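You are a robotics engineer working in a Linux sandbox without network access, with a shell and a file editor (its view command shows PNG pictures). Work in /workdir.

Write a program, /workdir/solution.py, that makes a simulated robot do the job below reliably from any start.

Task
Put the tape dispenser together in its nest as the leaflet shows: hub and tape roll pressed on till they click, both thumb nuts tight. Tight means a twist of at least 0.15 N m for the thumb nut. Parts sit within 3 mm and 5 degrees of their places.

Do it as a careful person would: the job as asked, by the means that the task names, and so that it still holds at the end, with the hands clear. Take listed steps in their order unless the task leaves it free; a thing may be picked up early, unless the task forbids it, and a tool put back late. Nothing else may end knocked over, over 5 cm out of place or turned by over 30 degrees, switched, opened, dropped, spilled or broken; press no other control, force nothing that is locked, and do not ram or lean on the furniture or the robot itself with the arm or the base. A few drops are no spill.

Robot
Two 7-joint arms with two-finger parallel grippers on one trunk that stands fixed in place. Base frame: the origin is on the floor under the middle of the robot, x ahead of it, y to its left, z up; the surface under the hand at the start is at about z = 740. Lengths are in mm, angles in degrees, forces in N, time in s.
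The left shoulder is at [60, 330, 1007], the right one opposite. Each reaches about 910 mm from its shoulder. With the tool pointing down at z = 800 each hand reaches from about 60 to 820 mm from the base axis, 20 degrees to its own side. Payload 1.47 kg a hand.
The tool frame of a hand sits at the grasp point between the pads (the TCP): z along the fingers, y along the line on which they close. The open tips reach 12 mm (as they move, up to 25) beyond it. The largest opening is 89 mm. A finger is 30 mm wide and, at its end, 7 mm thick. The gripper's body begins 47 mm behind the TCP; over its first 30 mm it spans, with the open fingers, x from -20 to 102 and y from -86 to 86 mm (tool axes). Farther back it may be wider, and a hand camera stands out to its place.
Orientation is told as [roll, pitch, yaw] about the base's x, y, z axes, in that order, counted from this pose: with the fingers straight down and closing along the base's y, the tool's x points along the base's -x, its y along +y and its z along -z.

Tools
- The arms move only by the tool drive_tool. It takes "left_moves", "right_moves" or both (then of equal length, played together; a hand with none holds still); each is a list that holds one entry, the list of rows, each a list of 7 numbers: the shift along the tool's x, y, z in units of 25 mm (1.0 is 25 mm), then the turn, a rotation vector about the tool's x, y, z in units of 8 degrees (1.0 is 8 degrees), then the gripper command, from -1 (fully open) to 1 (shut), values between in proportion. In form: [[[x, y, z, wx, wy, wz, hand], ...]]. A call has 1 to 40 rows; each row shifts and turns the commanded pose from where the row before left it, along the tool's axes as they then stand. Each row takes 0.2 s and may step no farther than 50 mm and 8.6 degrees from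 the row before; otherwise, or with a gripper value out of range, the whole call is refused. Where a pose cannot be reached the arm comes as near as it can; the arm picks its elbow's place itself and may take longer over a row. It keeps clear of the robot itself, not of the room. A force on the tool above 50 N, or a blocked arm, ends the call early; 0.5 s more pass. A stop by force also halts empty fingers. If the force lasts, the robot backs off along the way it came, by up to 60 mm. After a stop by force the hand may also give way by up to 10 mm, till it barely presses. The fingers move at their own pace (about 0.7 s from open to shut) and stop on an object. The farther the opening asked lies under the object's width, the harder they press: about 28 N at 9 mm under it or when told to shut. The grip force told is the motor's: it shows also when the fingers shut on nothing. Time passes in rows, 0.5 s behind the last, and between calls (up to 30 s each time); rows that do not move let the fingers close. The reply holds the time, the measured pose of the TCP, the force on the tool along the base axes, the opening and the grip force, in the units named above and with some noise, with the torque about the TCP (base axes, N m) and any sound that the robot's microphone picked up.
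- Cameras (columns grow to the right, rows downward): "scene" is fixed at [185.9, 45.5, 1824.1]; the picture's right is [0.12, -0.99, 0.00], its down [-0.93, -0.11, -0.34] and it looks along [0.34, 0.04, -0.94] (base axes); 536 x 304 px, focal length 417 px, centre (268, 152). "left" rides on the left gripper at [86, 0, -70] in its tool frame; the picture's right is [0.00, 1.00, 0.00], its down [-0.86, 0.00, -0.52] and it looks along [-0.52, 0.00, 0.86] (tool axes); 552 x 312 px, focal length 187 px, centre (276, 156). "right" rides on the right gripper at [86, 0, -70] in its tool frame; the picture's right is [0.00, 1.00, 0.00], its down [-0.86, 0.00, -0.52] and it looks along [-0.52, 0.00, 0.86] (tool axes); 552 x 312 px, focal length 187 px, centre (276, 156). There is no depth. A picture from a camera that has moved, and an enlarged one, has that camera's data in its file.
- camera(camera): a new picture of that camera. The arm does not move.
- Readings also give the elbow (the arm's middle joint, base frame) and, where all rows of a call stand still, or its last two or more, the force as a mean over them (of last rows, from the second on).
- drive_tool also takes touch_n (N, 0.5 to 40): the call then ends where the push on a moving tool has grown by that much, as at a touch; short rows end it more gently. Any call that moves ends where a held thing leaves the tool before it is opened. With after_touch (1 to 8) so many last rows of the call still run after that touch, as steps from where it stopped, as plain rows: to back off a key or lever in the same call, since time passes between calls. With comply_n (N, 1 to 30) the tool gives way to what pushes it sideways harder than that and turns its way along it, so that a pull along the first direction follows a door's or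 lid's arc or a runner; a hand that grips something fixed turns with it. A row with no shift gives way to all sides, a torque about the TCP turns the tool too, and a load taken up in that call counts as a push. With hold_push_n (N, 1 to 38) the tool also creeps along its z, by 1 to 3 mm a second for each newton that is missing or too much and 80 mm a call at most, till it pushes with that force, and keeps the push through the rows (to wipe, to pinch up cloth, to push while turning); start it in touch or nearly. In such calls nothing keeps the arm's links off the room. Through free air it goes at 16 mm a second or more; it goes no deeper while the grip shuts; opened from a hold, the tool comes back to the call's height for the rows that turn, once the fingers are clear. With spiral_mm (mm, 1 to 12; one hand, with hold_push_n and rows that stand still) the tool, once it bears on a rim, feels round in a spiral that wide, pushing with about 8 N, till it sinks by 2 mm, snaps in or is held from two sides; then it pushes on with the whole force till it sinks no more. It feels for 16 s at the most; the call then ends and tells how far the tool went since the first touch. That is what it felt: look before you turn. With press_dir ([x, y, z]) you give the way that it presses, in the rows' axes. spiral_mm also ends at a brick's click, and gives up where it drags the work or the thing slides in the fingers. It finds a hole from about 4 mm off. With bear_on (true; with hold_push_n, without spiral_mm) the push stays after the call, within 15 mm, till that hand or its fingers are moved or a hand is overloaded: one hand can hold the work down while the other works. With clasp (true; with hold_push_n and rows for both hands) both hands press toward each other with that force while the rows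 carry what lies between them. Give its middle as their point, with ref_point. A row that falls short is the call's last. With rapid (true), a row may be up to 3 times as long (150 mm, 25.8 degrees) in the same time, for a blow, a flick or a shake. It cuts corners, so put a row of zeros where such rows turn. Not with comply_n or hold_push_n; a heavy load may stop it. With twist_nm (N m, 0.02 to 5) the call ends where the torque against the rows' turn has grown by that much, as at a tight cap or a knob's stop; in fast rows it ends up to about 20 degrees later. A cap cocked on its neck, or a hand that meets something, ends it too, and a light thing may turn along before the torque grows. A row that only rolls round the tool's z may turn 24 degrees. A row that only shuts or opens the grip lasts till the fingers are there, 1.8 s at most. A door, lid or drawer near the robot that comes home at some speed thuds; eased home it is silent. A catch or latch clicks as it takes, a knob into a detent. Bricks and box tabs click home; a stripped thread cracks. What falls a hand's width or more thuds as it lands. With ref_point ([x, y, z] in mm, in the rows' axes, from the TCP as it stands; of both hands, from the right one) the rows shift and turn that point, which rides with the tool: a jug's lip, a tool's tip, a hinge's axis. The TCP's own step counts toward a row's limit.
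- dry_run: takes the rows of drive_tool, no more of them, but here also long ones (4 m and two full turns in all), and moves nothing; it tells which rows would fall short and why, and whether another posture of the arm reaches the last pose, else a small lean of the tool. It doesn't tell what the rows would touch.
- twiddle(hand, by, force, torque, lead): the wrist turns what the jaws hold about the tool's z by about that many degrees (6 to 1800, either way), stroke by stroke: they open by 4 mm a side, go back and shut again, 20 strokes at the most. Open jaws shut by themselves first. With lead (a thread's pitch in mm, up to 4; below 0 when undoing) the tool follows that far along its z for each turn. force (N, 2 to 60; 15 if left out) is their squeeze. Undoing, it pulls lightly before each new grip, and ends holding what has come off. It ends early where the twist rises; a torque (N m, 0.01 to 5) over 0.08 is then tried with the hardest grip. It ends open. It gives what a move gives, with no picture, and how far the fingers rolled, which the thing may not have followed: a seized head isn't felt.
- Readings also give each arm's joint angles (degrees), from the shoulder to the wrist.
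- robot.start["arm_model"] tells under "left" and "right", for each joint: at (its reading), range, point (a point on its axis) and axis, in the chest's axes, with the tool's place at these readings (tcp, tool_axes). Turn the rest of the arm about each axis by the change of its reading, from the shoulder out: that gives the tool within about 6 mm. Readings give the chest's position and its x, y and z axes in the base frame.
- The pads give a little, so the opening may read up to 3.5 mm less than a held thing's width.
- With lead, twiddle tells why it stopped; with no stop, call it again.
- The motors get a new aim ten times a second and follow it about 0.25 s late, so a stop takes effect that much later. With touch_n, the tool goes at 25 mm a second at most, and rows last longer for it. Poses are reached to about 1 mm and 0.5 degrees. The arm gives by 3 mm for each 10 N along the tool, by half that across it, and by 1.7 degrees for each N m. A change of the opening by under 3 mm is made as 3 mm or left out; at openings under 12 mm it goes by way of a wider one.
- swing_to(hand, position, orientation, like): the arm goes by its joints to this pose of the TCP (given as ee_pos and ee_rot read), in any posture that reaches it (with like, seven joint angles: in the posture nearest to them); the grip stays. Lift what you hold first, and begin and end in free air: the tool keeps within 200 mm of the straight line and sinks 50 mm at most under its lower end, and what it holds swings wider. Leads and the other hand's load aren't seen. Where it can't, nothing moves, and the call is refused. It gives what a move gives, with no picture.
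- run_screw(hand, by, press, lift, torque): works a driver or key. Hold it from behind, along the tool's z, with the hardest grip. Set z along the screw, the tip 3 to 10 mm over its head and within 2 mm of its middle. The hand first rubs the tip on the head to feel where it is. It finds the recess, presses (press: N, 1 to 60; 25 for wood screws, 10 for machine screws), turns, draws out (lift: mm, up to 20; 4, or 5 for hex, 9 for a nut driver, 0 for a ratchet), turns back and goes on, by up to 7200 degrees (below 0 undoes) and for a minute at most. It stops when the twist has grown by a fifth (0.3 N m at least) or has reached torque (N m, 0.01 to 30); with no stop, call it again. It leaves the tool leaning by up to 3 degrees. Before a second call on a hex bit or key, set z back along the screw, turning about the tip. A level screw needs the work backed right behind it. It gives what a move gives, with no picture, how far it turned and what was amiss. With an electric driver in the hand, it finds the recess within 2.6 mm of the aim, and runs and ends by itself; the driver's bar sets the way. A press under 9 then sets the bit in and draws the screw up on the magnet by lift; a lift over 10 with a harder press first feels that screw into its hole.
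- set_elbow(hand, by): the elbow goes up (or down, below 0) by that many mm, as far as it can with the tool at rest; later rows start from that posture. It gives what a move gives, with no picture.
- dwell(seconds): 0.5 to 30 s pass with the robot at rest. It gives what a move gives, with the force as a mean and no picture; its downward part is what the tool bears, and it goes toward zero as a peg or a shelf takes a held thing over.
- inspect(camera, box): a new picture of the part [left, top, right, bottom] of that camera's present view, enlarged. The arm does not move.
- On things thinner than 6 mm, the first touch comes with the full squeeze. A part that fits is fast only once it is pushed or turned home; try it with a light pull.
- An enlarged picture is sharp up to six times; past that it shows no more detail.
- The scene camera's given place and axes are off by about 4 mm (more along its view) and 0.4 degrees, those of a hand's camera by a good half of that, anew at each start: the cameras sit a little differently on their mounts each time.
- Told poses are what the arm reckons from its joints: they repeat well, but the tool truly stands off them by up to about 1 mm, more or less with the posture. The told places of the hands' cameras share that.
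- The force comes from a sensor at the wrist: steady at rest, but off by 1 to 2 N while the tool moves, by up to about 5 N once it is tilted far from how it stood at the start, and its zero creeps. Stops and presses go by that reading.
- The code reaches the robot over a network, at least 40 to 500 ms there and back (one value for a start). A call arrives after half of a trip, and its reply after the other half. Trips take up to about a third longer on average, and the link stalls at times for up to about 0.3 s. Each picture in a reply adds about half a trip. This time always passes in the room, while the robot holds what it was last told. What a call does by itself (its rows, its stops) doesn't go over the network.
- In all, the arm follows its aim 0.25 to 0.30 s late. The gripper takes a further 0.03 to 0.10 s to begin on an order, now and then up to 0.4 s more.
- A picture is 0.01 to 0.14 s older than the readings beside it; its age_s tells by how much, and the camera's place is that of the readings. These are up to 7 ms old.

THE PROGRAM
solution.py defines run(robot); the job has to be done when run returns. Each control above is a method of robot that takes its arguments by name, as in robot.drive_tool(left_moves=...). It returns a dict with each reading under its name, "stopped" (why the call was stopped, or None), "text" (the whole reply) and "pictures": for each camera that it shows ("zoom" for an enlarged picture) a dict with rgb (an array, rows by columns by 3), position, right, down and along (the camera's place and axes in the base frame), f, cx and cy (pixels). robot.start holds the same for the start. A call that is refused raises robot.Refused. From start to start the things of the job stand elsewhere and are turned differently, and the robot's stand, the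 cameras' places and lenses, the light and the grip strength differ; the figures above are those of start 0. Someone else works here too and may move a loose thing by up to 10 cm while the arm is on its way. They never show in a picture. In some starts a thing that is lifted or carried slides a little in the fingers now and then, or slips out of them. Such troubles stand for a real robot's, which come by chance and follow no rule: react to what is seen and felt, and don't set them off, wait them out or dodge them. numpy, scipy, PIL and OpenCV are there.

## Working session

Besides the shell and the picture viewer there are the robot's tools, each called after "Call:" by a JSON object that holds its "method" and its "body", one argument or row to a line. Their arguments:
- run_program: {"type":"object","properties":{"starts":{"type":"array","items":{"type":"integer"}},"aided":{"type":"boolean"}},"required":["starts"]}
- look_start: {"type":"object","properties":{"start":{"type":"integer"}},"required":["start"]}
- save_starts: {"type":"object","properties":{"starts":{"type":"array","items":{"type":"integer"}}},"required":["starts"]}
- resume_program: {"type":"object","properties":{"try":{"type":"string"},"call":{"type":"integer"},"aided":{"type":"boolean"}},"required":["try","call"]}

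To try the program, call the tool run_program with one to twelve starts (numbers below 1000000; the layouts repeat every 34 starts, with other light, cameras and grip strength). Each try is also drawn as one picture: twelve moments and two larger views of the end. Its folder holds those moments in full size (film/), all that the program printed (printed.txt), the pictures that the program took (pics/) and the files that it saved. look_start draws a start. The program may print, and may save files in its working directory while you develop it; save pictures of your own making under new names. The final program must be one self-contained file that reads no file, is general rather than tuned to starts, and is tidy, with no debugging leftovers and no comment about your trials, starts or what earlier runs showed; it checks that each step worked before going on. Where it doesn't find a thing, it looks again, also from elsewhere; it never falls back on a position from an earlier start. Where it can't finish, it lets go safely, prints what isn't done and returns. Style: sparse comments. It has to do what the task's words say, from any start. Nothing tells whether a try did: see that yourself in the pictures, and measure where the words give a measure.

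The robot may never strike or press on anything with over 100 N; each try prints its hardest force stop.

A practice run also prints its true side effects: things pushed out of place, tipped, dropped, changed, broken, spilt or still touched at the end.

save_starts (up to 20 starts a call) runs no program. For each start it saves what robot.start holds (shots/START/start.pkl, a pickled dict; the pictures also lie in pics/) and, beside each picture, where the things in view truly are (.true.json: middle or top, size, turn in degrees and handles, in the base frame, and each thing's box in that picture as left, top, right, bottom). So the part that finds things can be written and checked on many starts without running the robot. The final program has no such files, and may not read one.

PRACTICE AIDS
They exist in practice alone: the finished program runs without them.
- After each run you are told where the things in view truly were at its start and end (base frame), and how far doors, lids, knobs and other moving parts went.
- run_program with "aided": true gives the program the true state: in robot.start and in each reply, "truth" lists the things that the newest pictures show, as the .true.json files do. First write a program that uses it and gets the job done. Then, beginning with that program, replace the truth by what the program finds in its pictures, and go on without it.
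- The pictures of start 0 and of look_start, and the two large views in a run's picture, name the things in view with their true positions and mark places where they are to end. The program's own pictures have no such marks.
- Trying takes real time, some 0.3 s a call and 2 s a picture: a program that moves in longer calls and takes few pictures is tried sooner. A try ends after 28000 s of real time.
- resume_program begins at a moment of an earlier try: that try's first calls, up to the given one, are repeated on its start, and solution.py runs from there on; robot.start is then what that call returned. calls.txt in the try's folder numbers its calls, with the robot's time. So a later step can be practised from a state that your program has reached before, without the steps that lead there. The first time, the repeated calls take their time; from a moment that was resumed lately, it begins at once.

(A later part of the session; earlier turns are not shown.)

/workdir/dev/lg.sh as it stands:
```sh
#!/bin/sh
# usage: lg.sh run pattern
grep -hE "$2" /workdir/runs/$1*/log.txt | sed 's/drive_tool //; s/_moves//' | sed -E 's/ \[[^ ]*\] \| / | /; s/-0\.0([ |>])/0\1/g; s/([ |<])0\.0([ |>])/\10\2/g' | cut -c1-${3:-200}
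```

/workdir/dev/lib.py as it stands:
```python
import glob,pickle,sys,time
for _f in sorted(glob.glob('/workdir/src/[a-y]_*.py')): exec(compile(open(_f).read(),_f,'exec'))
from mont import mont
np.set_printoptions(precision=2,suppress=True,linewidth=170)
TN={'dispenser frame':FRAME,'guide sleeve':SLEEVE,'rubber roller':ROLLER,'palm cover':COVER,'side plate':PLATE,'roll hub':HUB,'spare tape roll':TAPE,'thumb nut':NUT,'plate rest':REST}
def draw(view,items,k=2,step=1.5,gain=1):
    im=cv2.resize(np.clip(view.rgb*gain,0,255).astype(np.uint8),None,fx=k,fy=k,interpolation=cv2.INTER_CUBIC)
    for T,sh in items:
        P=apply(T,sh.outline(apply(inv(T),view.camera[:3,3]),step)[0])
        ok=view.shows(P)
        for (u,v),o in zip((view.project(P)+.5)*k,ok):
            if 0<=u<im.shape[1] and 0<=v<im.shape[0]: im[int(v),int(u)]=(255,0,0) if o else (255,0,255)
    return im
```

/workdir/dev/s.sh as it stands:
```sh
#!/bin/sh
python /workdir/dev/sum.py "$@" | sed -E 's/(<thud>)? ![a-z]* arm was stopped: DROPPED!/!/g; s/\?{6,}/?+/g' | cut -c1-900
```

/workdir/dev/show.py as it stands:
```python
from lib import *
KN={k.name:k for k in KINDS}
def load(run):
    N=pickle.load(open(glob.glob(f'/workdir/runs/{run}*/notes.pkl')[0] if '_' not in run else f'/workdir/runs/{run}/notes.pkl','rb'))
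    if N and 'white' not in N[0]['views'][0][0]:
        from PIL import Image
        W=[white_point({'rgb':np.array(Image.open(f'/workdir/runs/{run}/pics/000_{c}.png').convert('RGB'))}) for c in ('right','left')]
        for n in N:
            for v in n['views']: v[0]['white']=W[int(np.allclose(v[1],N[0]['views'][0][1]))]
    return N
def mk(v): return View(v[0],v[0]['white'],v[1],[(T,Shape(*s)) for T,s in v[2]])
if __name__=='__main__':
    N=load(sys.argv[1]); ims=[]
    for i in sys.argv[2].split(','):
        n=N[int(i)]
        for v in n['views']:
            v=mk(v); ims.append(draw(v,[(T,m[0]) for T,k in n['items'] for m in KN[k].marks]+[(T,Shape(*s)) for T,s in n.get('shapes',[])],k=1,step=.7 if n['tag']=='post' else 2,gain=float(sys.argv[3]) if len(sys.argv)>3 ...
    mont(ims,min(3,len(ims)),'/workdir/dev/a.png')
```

Call:
{"method": "run_program", "body": {
  "starts": [149,150,151,152,153,154,155,156,157,158,159,160]
}}

```text
start 149: the program ran to its end; ended at 1073 s after 688 calls; force stops 0; side effects: none; picture: runs/038_start149/film.png
truly, at the start (base frame, mm): dispenser frame middle [525.0, 398.0, 776.0], turned 108.0 degrees; guide sleeve middle [735.0, 241.0, 765.0], turned 90.0 degrees; rubber roller middle [580.0, 254.0, 765.0], turned 180.0 degrees; palm cover middle [717.0, 134.0, 765.0], turned -123.0 degrees; side plate middle [443.0, 13.0, 746.0], turned 124.0 degrees; roll hub middle [556.0, -167.0, 759.0], turned 65.0 degrees; spare tape roll middle [577.0, -294.0, 764.0], turned -82.0 degrees; thumb nut middle [668.0, -311.0, 746.0], turned -23.0 degrees; thumb nut middle [455.0, -368.0, 746.0], turned -116.0 degrees; plate rest middle [710.0, -130.0, 747.0], turned -90.0 degrees
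truly, at the end (base frame, mm): dispenser frame middle [593.0, 41.0, 788.0], turned -90.0 degrees; guide sleeve middle [546.0, 69.0, 783.0], turned 60.0 degrees; rubber roller middle [557.0, 93.0, 783.0], turned 91.0 degrees; palm cover middle [628.0, 14.0, 783.0], turned -90.0 degrees; side plate middle [594.0, 81.0, 815.0], turned -90.0 degrees; roll hub middle [590.0, 15.0, 777.0], turned 94.0 degrees; spare tape roll middle [590.0, 15.0, 784.0], turned -54.0 degrees; thumb nut middle [557.0, 93.0, 818.0], turned -41.0 degrees; thumb nut middle [631.0, 58.0, 819.0], turned -55.0 degrees
The dispenser is assembled.

start 150: the program ran to its end; ended at 1151 s after 804 calls; force stops 0; side effects: none; picture: runs/038_start150/film.png
truly, at the start (base frame, mm): dispenser frame middle [753.0, 405.0, 776.0], turned -21.0 degrees; guide sleeve middle [601.0, 371.0, 765.0], turned -95.0 degrees; rubber roller middle [677.0, 251.0, 765.0], turned -8.0 degrees; palm cover middle [793.0, 73.0, 765.0], turned -106.0 degrees; side plate middle [738.0, -297.0, 746.0], turned 164.0 degrees; roll hub middle [637.0, -135.0, 759.0], turned 148.0 degrees; spare tape roll middle [511.0, -271.0, 764.0], turned -108.0 degrees; thumb nut middle [523.0, 39.0, 746.0], turned -61.0 degrees; thumb nut middle [476.0, -78.0, 746.0], turned -119.0 degrees
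truly, at the end (base frame, mm): dispenser frame middle [643.0, 91.0, 788.0], turned -90.0 degrees; guide sleeve middle [595.0, 118.0, 783.0], turned -122.0 degrees; rubber roller middle [607.0, 143.0, 783.0], turned -16.0 degrees; palm cover middle [678.0, 64.0, 783.0], turned -90.0 degrees; side plate middle [644.0, 130.0, 815.0], turned -90.0 degrees; roll hub middle [640.0, 65.0, 777.0], turned 178.0 degrees; spare tape roll middle [640.0, 65.0, 784.0], turned -83.0 degrees; thumb nut middle [607.0, 143.0, 818.0], turned -65.0 degrees; thumb nut middle [681.0, 108.0, 819.0], turned -126.0 degrees
The dispenser is assembled.

start 151: the program ran to its end; ended at 1042 s after 651 calls; force stops 0; side effects: none; picture: runs/038_start151/film.png
truly, at the start (base frame, mm): dispenser frame middle [639.0, 209.0, 776.0], turned -37.0 degrees; guide sleeve middle [735.0, -36.0, 765.0], turned 56.0 degrees; rubber roller middle [666.0, 396.0, 765.0], turned 73.0 degrees; palm cover middle [423.0, 108.0, 765.0], turned -92.0 degrees; side plate middle [717.0, -388.0, 746.0], turned -170.0 degrees; roll hub middle [575.0, -174.0, 759.0], turned 79.0 degrees; spare tape roll middle [517.0, -378.0, 764.0], turned 78.0 degrees; thumb nut middle [406.0, -46.0, 746.0], turned -172.0 degrees; thumb nut middle [812.0, -263.0, 746.0], turned 13.0 degrees; plate rest middle [710.0, -130.0, 747.0], turned -90.0 degrees
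truly, at the end (base frame, mm): dispenser frame middle [593.0, 41.0, 788.0], turned -90.0 degrees; guide sleeve middle [545.0, 68.0, 783.0], turned 60.0 degrees; rubber roller middle [556.0, 93.0, 783.0], turned -32.0 degrees; palm cover middle [628.0, 14.0, 783.0], turned -89.0 degrees; side plate middle [594.0, 80.0, 815.0], turned -90.0 degrees; roll hub middle [590.0, 15.0, 777.0], turned 112.0 degrees; spare tape roll middle [590.0, 15.0, 784.0], turned 123.0 degrees; thumb nut middle [631.0, 58.0, 819.0], turned 169.0 degrees; thumb nut middle [557.0, 93.0, 818.0], turned 17.0 degrees
The dispenser is assembled.

start 152: the program ran to its end; ended at 1112 s after 654 calls; force stops 0; side effects: none; picture: runs/038_start152/film.png
truly, at the start (base frame, mm): dispenser frame middle [603.0, 302.0, 776.0], turned -51.0 degrees; guide sleeve middle [546.0, 448.0, 765.0], turned -95.0 degrees; rubber roller middle [794.0, 374.0, 765.0], turned -15.0 degrees; palm cover middle [796.0, 46.0, 765.0], turned -128.0 degrees; side plate middle [623.0, -241.0, 758.0], turned 150.0 degrees; roll hub middle [500.0, -35.0, 759.0], turned -156.0 degrees; spare tape roll middle [449.0, -210.0, 764.0], turned 49.0 degrees; thumb nut middle [617.0, -246.0, 746.0], turned 118.0 degrees; thumb nut middle [685.0, -58.0, 746.0], turned -1.0 degrees
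truly, at the end (base frame, mm): dispenser frame middle [643.0, 91.0, 788.0], turned -90.0 degrees; rubber roller middle [607.0, 143.0, 783.0], turned -134.0 degrees; palm cover middle [678.0, 64.0, 783.0], turned -90.0 degrees; side plate middle [644.0, 131.0, 815.0], turned -90.0 degrees; roll hub middle [640.0, 65.0, 777.0], turned -144.0 degrees; spare tape roll middle [640.0, 65.0, 784.0], turned 64.0 degrees; thumb nut middle [681.0, 108.0, 819.0], turned 128.0 degrees; thumb nut middle [607.0, 143.0, 818.0], turned -8.0 degrees
The dispenser is assembled.

start 153: the program ran to its end; ended at 1045 s after 683 calls; force stops 0; side effects: none; picture: runs/038_start153/film.png
truly, at the start (base frame, mm): dispenser frame middle [441.0, 331.0, 776.0], turned -157.0 degrees; guide sleeve middle [742.0, 166.0, 765.0], turned 47.0 degrees; rubber roller middle [501.0, 204.0, 765.0], turned 177.0 degrees; palm cover middle [652.0, 320.0, 765.0], turned 103.0 degrees; side plate middle [714.0, -104.0, 760.0], turned 143.0 degrees; roll hub middle [346.0, -35.0, 759.0], turned 170.0 degrees; spare tape roll middle [589.0, -402.0, 764.0], turned 121.0 degrees; thumb nut middle [618.0, -140.0, 746.0], turned -159.0 degrees; thumb nut middle [647.0, -254.0, 746.0], turned 59.0 degrees; plate rest middle [710.0, -130.0, 747.0], turned -90.0 degrees
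truly, at the end (base frame, mm): dispenser frame middle [593.0, 41.0, 788.0], turned -89.0 degrees; guide sleeve middle [545.0, 69.0, 783.0], turned 74.0 degrees; rubber roller middle [557.0, 93.0, 783.0], turned 87.0 degrees; palm cover middle [629.0, 15.0, 783.0], turned -89.0 degrees; side plate middle [593.0, 81.0, 815.0], turned -89.0 degrees; roll hub middle [590.0, 15.0, 777.0], turned 170.0 degrees; spare tape roll middle [590.0, 15.0, 784.0], turned 167.0 degrees; thumb nut middle [631.0, 58.0, 819.0], turned -143.0 degrees; thumb nut middle [557.0, 93.0, 818.0], turned 41.0 degrees
The dispenser is assembled.

start 154: the program ran to its end; ended at 1046 s after 672 calls; force stops 0; side effects: none; picture: runs/038_start154/film.png
truly, at the start (base frame, mm): dispenser frame middle [435.0, 308.0, 776.0], turned 0.0 degrees; guide sleeve middle [430.0, 104.0, 765.0], turned -166.0 degrees; rubber roller middle [654.0, 331.0, 765.0], turned 119.0 degrees; palm cover middle [727.0, 49.0, 765.0], turned -19.0 degrees; side plate middle [513.0, -22.0, 753.0], turned -81.0 degrees; roll hub middle [624.0, -348.0, 759.0], turned 53.0 degrees; spare tape roll middle [557.0, -170.0, 764.0], turned -62.0 degrees; thumb nut middle [515.0, -343.0, 746.0], turned 88.0 degrees; thumb nut middle [431.0, -10.0, 746.0], turned 119.0 degrees
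truly, at the end (base frame, mm): dispenser frame middle [593.0, 91.0, 788.0], turned -90.0 degrees; guide sleeve middle [544.0, 118.0, 783.0], turned -166.0 degrees; rubber roller middle [556.0, 142.0, 783.0], turned 14.0 degrees; palm cover middle [627.0, 64.0, 783.0], turned -90.0 degrees; side plate middle [593.0, 130.0, 815.0], turned -90.0 degrees; roll hub middle [590.0, 65.0, 777.0], turned 111.0 degrees; spare tape roll middle [590.0, 65.0, 784.0], turned -47.0 degrees; thumb nut middle [557.0, 143.0, 818.0], turned 55.0 degrees; thumb nut middle [631.0, 108.0, 819.0], turned 124.0 degrees
The dispenser is assembled.

start 155: the program ran to its end; ended at 988 s after 660 calls; force stops 0; side effects: none; picture: runs/038_start155/film.png
truly, at the start (base frame, mm): dispenser frame middle [405.0, 265.0, 776.0], turned 146.0 degrees; guide sleeve middle [749.0, 14.0, 765.0], turned -6.0 degrees; rubber roller middle [726.0, 87.0, 765.0], turned 149.0 degrees; palm cover middle [416.0, -165.0, 765.0], turned -83.0 degrees; side plate middle [833.0, -421.0, 746.0], turned 89.0 degrees; roll hub middle [564.0, -162.0, 759.0], turned -123.0 degrees; spare tape roll middle [449.0, -310.0, 764.0], turned -172.0 degrees; thumb nut middle [662.0, -327.0, 746.0], turned 21.0 degrees; thumb nut middle [540.0, -258.0, 746.0], turned 54.0 degrees
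truly, at the end (base frame, mm): dispenser frame middle [593.0, -9.0, 788.0], turned -90.0 degrees; guide sleeve middle [545.0, 19.0, 783.0], turned 94.0 degrees; rubber roller middle [557.0, 42.0, 783.0], turned 42.0 degrees; palm cover middle [627.0, -36.0, 783.0], turned -91.0 degrees; side plate middle [594.0, 31.0, 815.0], turned -90.0 degrees; roll hub middle [590.0, -35.0, 777.0], turned -123.0 degrees; spare tape roll middle [590.0, -35.0, 784.0], turned -143.0 degrees; thumb nut middle [631.0, 8.0, 819.0], turned 48.0 degrees; thumb nut middle [557.0, 43.0, 818.0], turned 33.0 degrees
The dispenser is assembled.

start 156: the program ran to its end; ended at 1127 s after 656 calls; force stops 0; side effects: none; picture: runs/038_start156/film.png
truly, at the start (base frame, mm): dispenser frame middle [446.0, 175.0, 776.0], turned 156.0 degrees; guide sleeve middle [670.0, 123.0, 765.0], turned -19.0 degrees; rubber roller middle [465.0, -53.0, 765.0], turned 135.0 degrees; palm cover middle [631.0, 174.0, 765.0], turned 178.0 degrees; side plate middle [627.0, -342.0, 746.0], turned -38.0 degrees; roll hub middle [427.0, -195.0, 759.0], turned 70.0 degrees; spare tape roll middle [424.0, -355.0, 764.0], turned 170.0 degrees; thumb nut middle [577.0, -218.0, 746.0], turned -112.0 degrees; thumb nut middle [638.0, -490.0, 746.0], turned -96.0 degrees
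truly, at the end (base frame, mm): dispenser frame middle [593.0, -60.0, 788.0], turned -90.0 degrees; guide sleeve middle [545.0, -31.0, 783.0], turned -33.0 degrees; rubber roller middle [557.0, -8.0, 783.0], turned 171.0 degrees; palm cover middle [628.0, -86.0, 783.0], turned -90.0 degrees; side plate middle [594.0, -20.0, 815.0], turned -90.0 degrees; roll hub middle [590.0, -86.0, 777.0], turned 69.0 degrees; spare tape roll middle [590.0, -86.0, 784.0], turned -162.0 degrees; thumb nut middle [557.0, -8.0, 818.0], turned -136.0 degrees; thumb nut middle [631.0, -43.0, 819.0], turned -109.0 degrees
The dispenser is assembled.

start 157: the program ran to its end; ended at 983 s after 669 calls; force stops 0; side effects: none; picture: runs/038_start157/film.png
truly, at the start (base frame, mm): dispenser frame middle [478.0, 211.0, 776.0], turned 16.0 degrees; guide sleeve middle [766.0, 105.0, 765.0], turned 78.0 degrees; rubber roller middle [675.0, 88.0, 765.0], turned -35.0 degrees; palm cover middle [658.0, 184.0, 765.0], turned 118.0 degrees; side plate middle [710.0, -370.0, 746.0], turned -5.0 degrees; roll hub middle [482.0, -227.0, 759.0], turned 176.0 degrees; spare tape roll middle [430.0, -405.0, 764.0], turned -175.0 degrees; thumb nut middle [474.0, -127.0, 746.0], turned 75.0 degrees; thumb nut middle [772.0, -22.0, 746.0], turned 1.0 degrees; plate rest middle [710.0, -230.0, 747.0], turned -90.0 degrees; lamp driver middle [540.0, 820.0, 762.0], turned -95.0 degrees
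truly, at the end (base frame, mm): dispenser frame middle [593.0, -59.0, 788.0], turned -90.0 degrees; guide sleeve middle [545.0, -32.0, 783.0], turned 120.0 degrees; rubber roller middle [556.0, -8.0, 783.0], turned -123.0 degrees; palm cover middle [628.0, -85.0, 783.0], turned -90.0 degrees; side plate middle [594.0, -19.0, 815.0], turned -89.0 degrees; roll hub middle [590.0, -85.0, 777.0], turned 176.0 degrees; spare tape roll middle [590.0, -85.0, 784.0], turned -145.0 degrees; thumb nut middle [631.0, -42.0, 819.0], turned 73.0 degrees; thumb nut middle [557.0, -7.0, 818.0], turned -5.0 degrees
The dispenser is assembled.

start 158: the program ran to its end; ended at 1115 s after 665 calls; force stops 0; side effects: none; picture: runs/038_start158/film.png
truly, at the start (base frame, mm): dispenser frame middle [564.0, 392.0, 776.0], turned -84.0 degrees; guide sleeve middle [513.0, 33.0, 765.0], turned 158.0 degrees; rubber roller middle [813.0, 74.0, 765.0], turned -66.0 degrees; palm cover middle [774.0, 273.0, 765.0], turned 134.0 degrees; side plate middle [709.0, -319.0, 746.0], turned -112.0 degrees; roll hub middle [620.0, -98.0, 759.0], turned 175.0 degrees; spare tape roll middle [476.0, -142.0, 764.0], turned -137.0 degrees; thumb nut middle [825.0, -156.0, 746.0], turned 99.0 degrees; thumb nut middle [677.0, -227.0, 746.0], turned 92.0 degrees; plate rest middle [760.0, -80.0, 747.0], turned -90.0 degrees
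truly, at the end (base frame, mm): dispenser frame middle [643.0, 91.0, 788.0], turned -90.0 degrees; guide sleeve middle [596.0, 118.0, 783.0], turned 159.0 degrees; rubber roller middle [608.0, 143.0, 783.0], turned -172.0 degrees; palm cover middle [678.0, 64.0, 783.0], turned -90.0 degrees; side plate middle [644.0, 131.0, 815.0], turned -90.0 degrees; roll hub middle [640.0, 65.0, 777.0], turned -170.0 degrees; spare tape roll middle [640.0, 65.0, 784.0], turned -123.0 degrees; thumb nut middle [607.0, 143.0, 818.0], turned 86.0 degrees; thumb nut middle [681.0, 108.0, 819.0], turned 112.0 degrees
The dispenser is assembled.

start 159: the program ran to its end; ended at 514 s after 327 calls; force stops 0; side effects: none; picture: runs/038_start159/film.png
truly, at the start (base frame, mm): dispenser frame middle [520.0, 312.0, 776.0], turned 14.0 degrees; guide sleeve middle [668.0, -18.0, 765.0], turned 153.0 degrees; rubber roller middle [648.0, 351.0, 765.0], turned 93.0 degrees; palm cover middle [793.0, 94.0, 765.0], turned 109.0 degrees; side plate middle [637.0, 112.0, 758.0], turned -150.0 degrees; roll hub middle [831.0, -237.0, 759.0], turned -143.0 degrees; spare tape roll middle [448.0, -136.0, 764.0], turned -132.0 degrees; thumb nut middle [619.0, -73.0, 746.0], turned -31.0 degrees; thumb nut middle [441.0, -301.0, 746.0], turned 50.0 degrees
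truly, at the end (base frame, mm): dispenser frame middle [643.0, 92.0, 788.0], turned -90.0 degrees; guide sleeve middle [668.0, -18.0, 765.0], turned 153.0 degrees; rubber roller middle [648.0, 351.0, 765.0], turned 93.0 degrees; palm cover middle [793.0, 94.0, 765.0], turned 109.0 degrees; side plate middle [513.0, 32.0, 746.0], turned -54.0 degrees; roll hub middle [903.0, -253.0, 759.0], turned -147.0 degrees; spare tape roll middle [448.0, -136.0, 764.0], turned -132.0 degrees; thumb nut middle [619.0, -73.0, 746.0], turned -31.0 degrees; thumb nut middle [441.0, -301.0, 746.0], turned 50.0 degrees
Stopped: the right arm was stopped: stopped in row 6 (right hand): the arm was blocked (forearm on something outside); the commanded pose is now the measured one.
Not done: hub, tape roll, guide sleeve, rubber roller, palm cover, side plate, thumb nut, thumb nut.

start 160: the program ran to its end; ended at 1028 s after 666 calls; force stops 0; side effects: none; picture: runs/038_start160/film.png
truly, at the start (base frame, mm): dispenser frame middle [620.0, 277.0, 776.0], turned -95.0 degrees; guide sleeve middle [557.0, 83.0, 765.0], turned 2.0 degrees; rubber roller middle [519.0, 316.0, 765.0], turned 52.0 degrees; palm cover middle [768.0, 88.0, 765.0], turned 150.0 degrees; side plate middle [626.0, -90.0, 746.0], turned 120.0 degrees; roll hub middle [833.0, -240.0, 759.0], turned -111.0 degrees; spare tape roll middle [699.0, -345.0, 764.0], turned -180.0 degrees; thumb nut middle [517.0, -91.0, 746.0], turned -166.0 degrees; thumb nut middle [725.0, -211.0, 746.0], turned -83.0 degrees
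truly, at the end (base frame, mm): dispenser frame middle [643.0, 91.0, 788.0], turned -90.0 degrees; guide sleeve middle [595.0, 119.0, 783.0], turned -14.0 degrees; rubber roller middle [607.0, 143.0, 783.0], turned -52.0 degrees; palm cover middle [678.0, 64.0, 783.0], turned -90.0 degrees; side plate middle [644.0, 131.0, 815.0], turned -90.0 degrees; roll hub middle [640.0, 65.0, 777.0], turned -65.0 degrees; spare tape roll middle [640.0, 65.0, 784.0], turned -154.0 degrees; thumb nut middle [681.0, 108.0, 819.0], turned -176.0 degrees; thumb nut middle [607.0, 143.0, 818.0], turned -104.0 degrees
The dispenser is assembled.
```

```bash
cd /workdir/dev && ./s.sh 038; grep -h "# seated" ../runs/038*/log.txt | sed -E 's/.*> ([0-9.]+) (\[.*\]).*/\1/' | tr '\n' ' '
```

```text
038:149  FRAME*l FRAMEr.@ HUBr. ROLLr[z12 p-0 m1.0]. SLEEVEl. ROLLERl. COVERl.(0.2) PLATEr !held thing left tool!?{0.95 z740} PLATEr[z3 p-7 m0.9]. NUTr. 1780 2182 2223 NUTr. 1924 2145 2186(-2.7)(-0.9)
038:150  FRAMEl. HUBr. ROLLr<thud> !held thing left tool!?{0.98 z740} ROLLl. SLEEVEl. ROLLERl<thud> !held thing left tool!?+{0.86 z754} ROLLER*l90 ROLLER*r55 ROLLERl.. COVER*r28 COVERl !held thing left tool!??{0.90 z758} COVER*l27 COVERl..(-1.6)(0.2) PLATEr10[z3 p-5 m0.8]. NUTl. 2187 2228 NUTl. 2091 2166 2208(-3.2)(-0.2)
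038:151  FRAMEl.@ HUBr. ROLLr. SLEEVEr10. ROLLERl. COVERr.(1.1) PLATEr !held thing left tool!?{0.94 z740} PLATEr[z2 p-2 m0.9]. NUTr20. 2173 2215 NUTl. 2155 2197(-3.4)(-2.1)(-0.1)
038:152  FRAMEl. HUBr.. ROLLr. SLEEVEl. ROLLERl10. COVER*r28 COVERl.(1.2)(0.2) PLATEr10. NUTl10.@ 1938 2172 2212 NUTr20. 2149 2190(-3.4)(-0.3)
038:153  FRAMEl. HUBr. ROLLr[z3 p-0 m0.9]. SLEEVEl10<thud> !held thing left tool!?{0.19 z740}{0.92 z752} SLEEVEl. ROLLERl.. COVERl.(1.6)(0.9) PLATEr. NUTr. 1841 2177 2192 2205 NUTr. 2154 2195(-2.8)(-2.0)(0.4)
038:154  FRAMEl. HUBr?{0.97 z740} HUBr. ROLLr. SLEEVEl. ROLLERl. COVERl10.(0.9) PLATE*r PLATE*l !held thing left tool!?{0.86 z747} PLATE*r PLATEl. NUTr. 2196 2236 NUTl. 2150 2192(-3.2)(-0.6)
038:155  FRAMEl. HUBr. ROLLr. SLEEVEr20. ROLLERl10..@ COVERl.(2.2)(0.6) PLATEr20. NUTr. 1836 2167 2172 2178 2183 2184 NUTr !fingers missed thumb nut!?{0.80 z740} NUTr. 2147 2189(-3.5)(-0.8)
038:156  FRAMEr. HUBr. ROLLr. SLEEVEl. ROLLERr?{0.93 z740} ROLLERr. COVERl10.(0.1) PLATEr. NUTr. 1899 2174 2214 NUTr.@ 2147 2188(-3.1)(-1.2)(-1.0)
038:157  FRAMEl. HUBr. ROLLr. SLEEVEl10. ROLLERl. COVERl10.(5.0)(-1.5)(-0.1) PLATEr. NUTl20. 1731 2176 2216 NUTl. 1945 2140 2181(-3.2)(-1.0)
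038:158  FRAMEl. HUBr. ROLLr. SLEEVEl. ROLLERl28..@ COVERl.(1.7)(0.1) PLATEr10. NUTr20. 1861 2168 2180 2191 2203 2209 NUTr20. 2084 2156 2197(-3.5)(-0.6)
038:159  PLATE*l<thud> !held thing left tool!?{0.95 z740} FRAMEl. HUBr20 !fingers missed hub!?+ !arm was blocked (forearm on something outside)!?+ !arm was blocked (forearm on something outside)!?+ !arm was blocked (forearm on something outside)!?+ !arm was blocked (forearm on something outside)! ###Lost: the right arm was stopped: stopped in row 6 (right hand): the arm was blocked (for
038:160  FRAMEl. HUBr20. ROLLr !fingers missed tape roll!?{0.98 z740} ROLLr[z8 p-0 m0.9]. SLEEVEl. ROLLERl. COVERl10.(2.3)(0.0) PLATEl10[z4 p0 m0.9]. NUTr10. 2168 2207 NUTl. 2011 2164 2206(-3.4)(0.0)
1.07 1.41 0.90 1.01 1.02 0.95 1.59 1.27 0.95 1.15 1.74 1.41 1.16 0.91 1.00 0.74 0.98 0.96 0.68 0.85 1.15 0.81 
```

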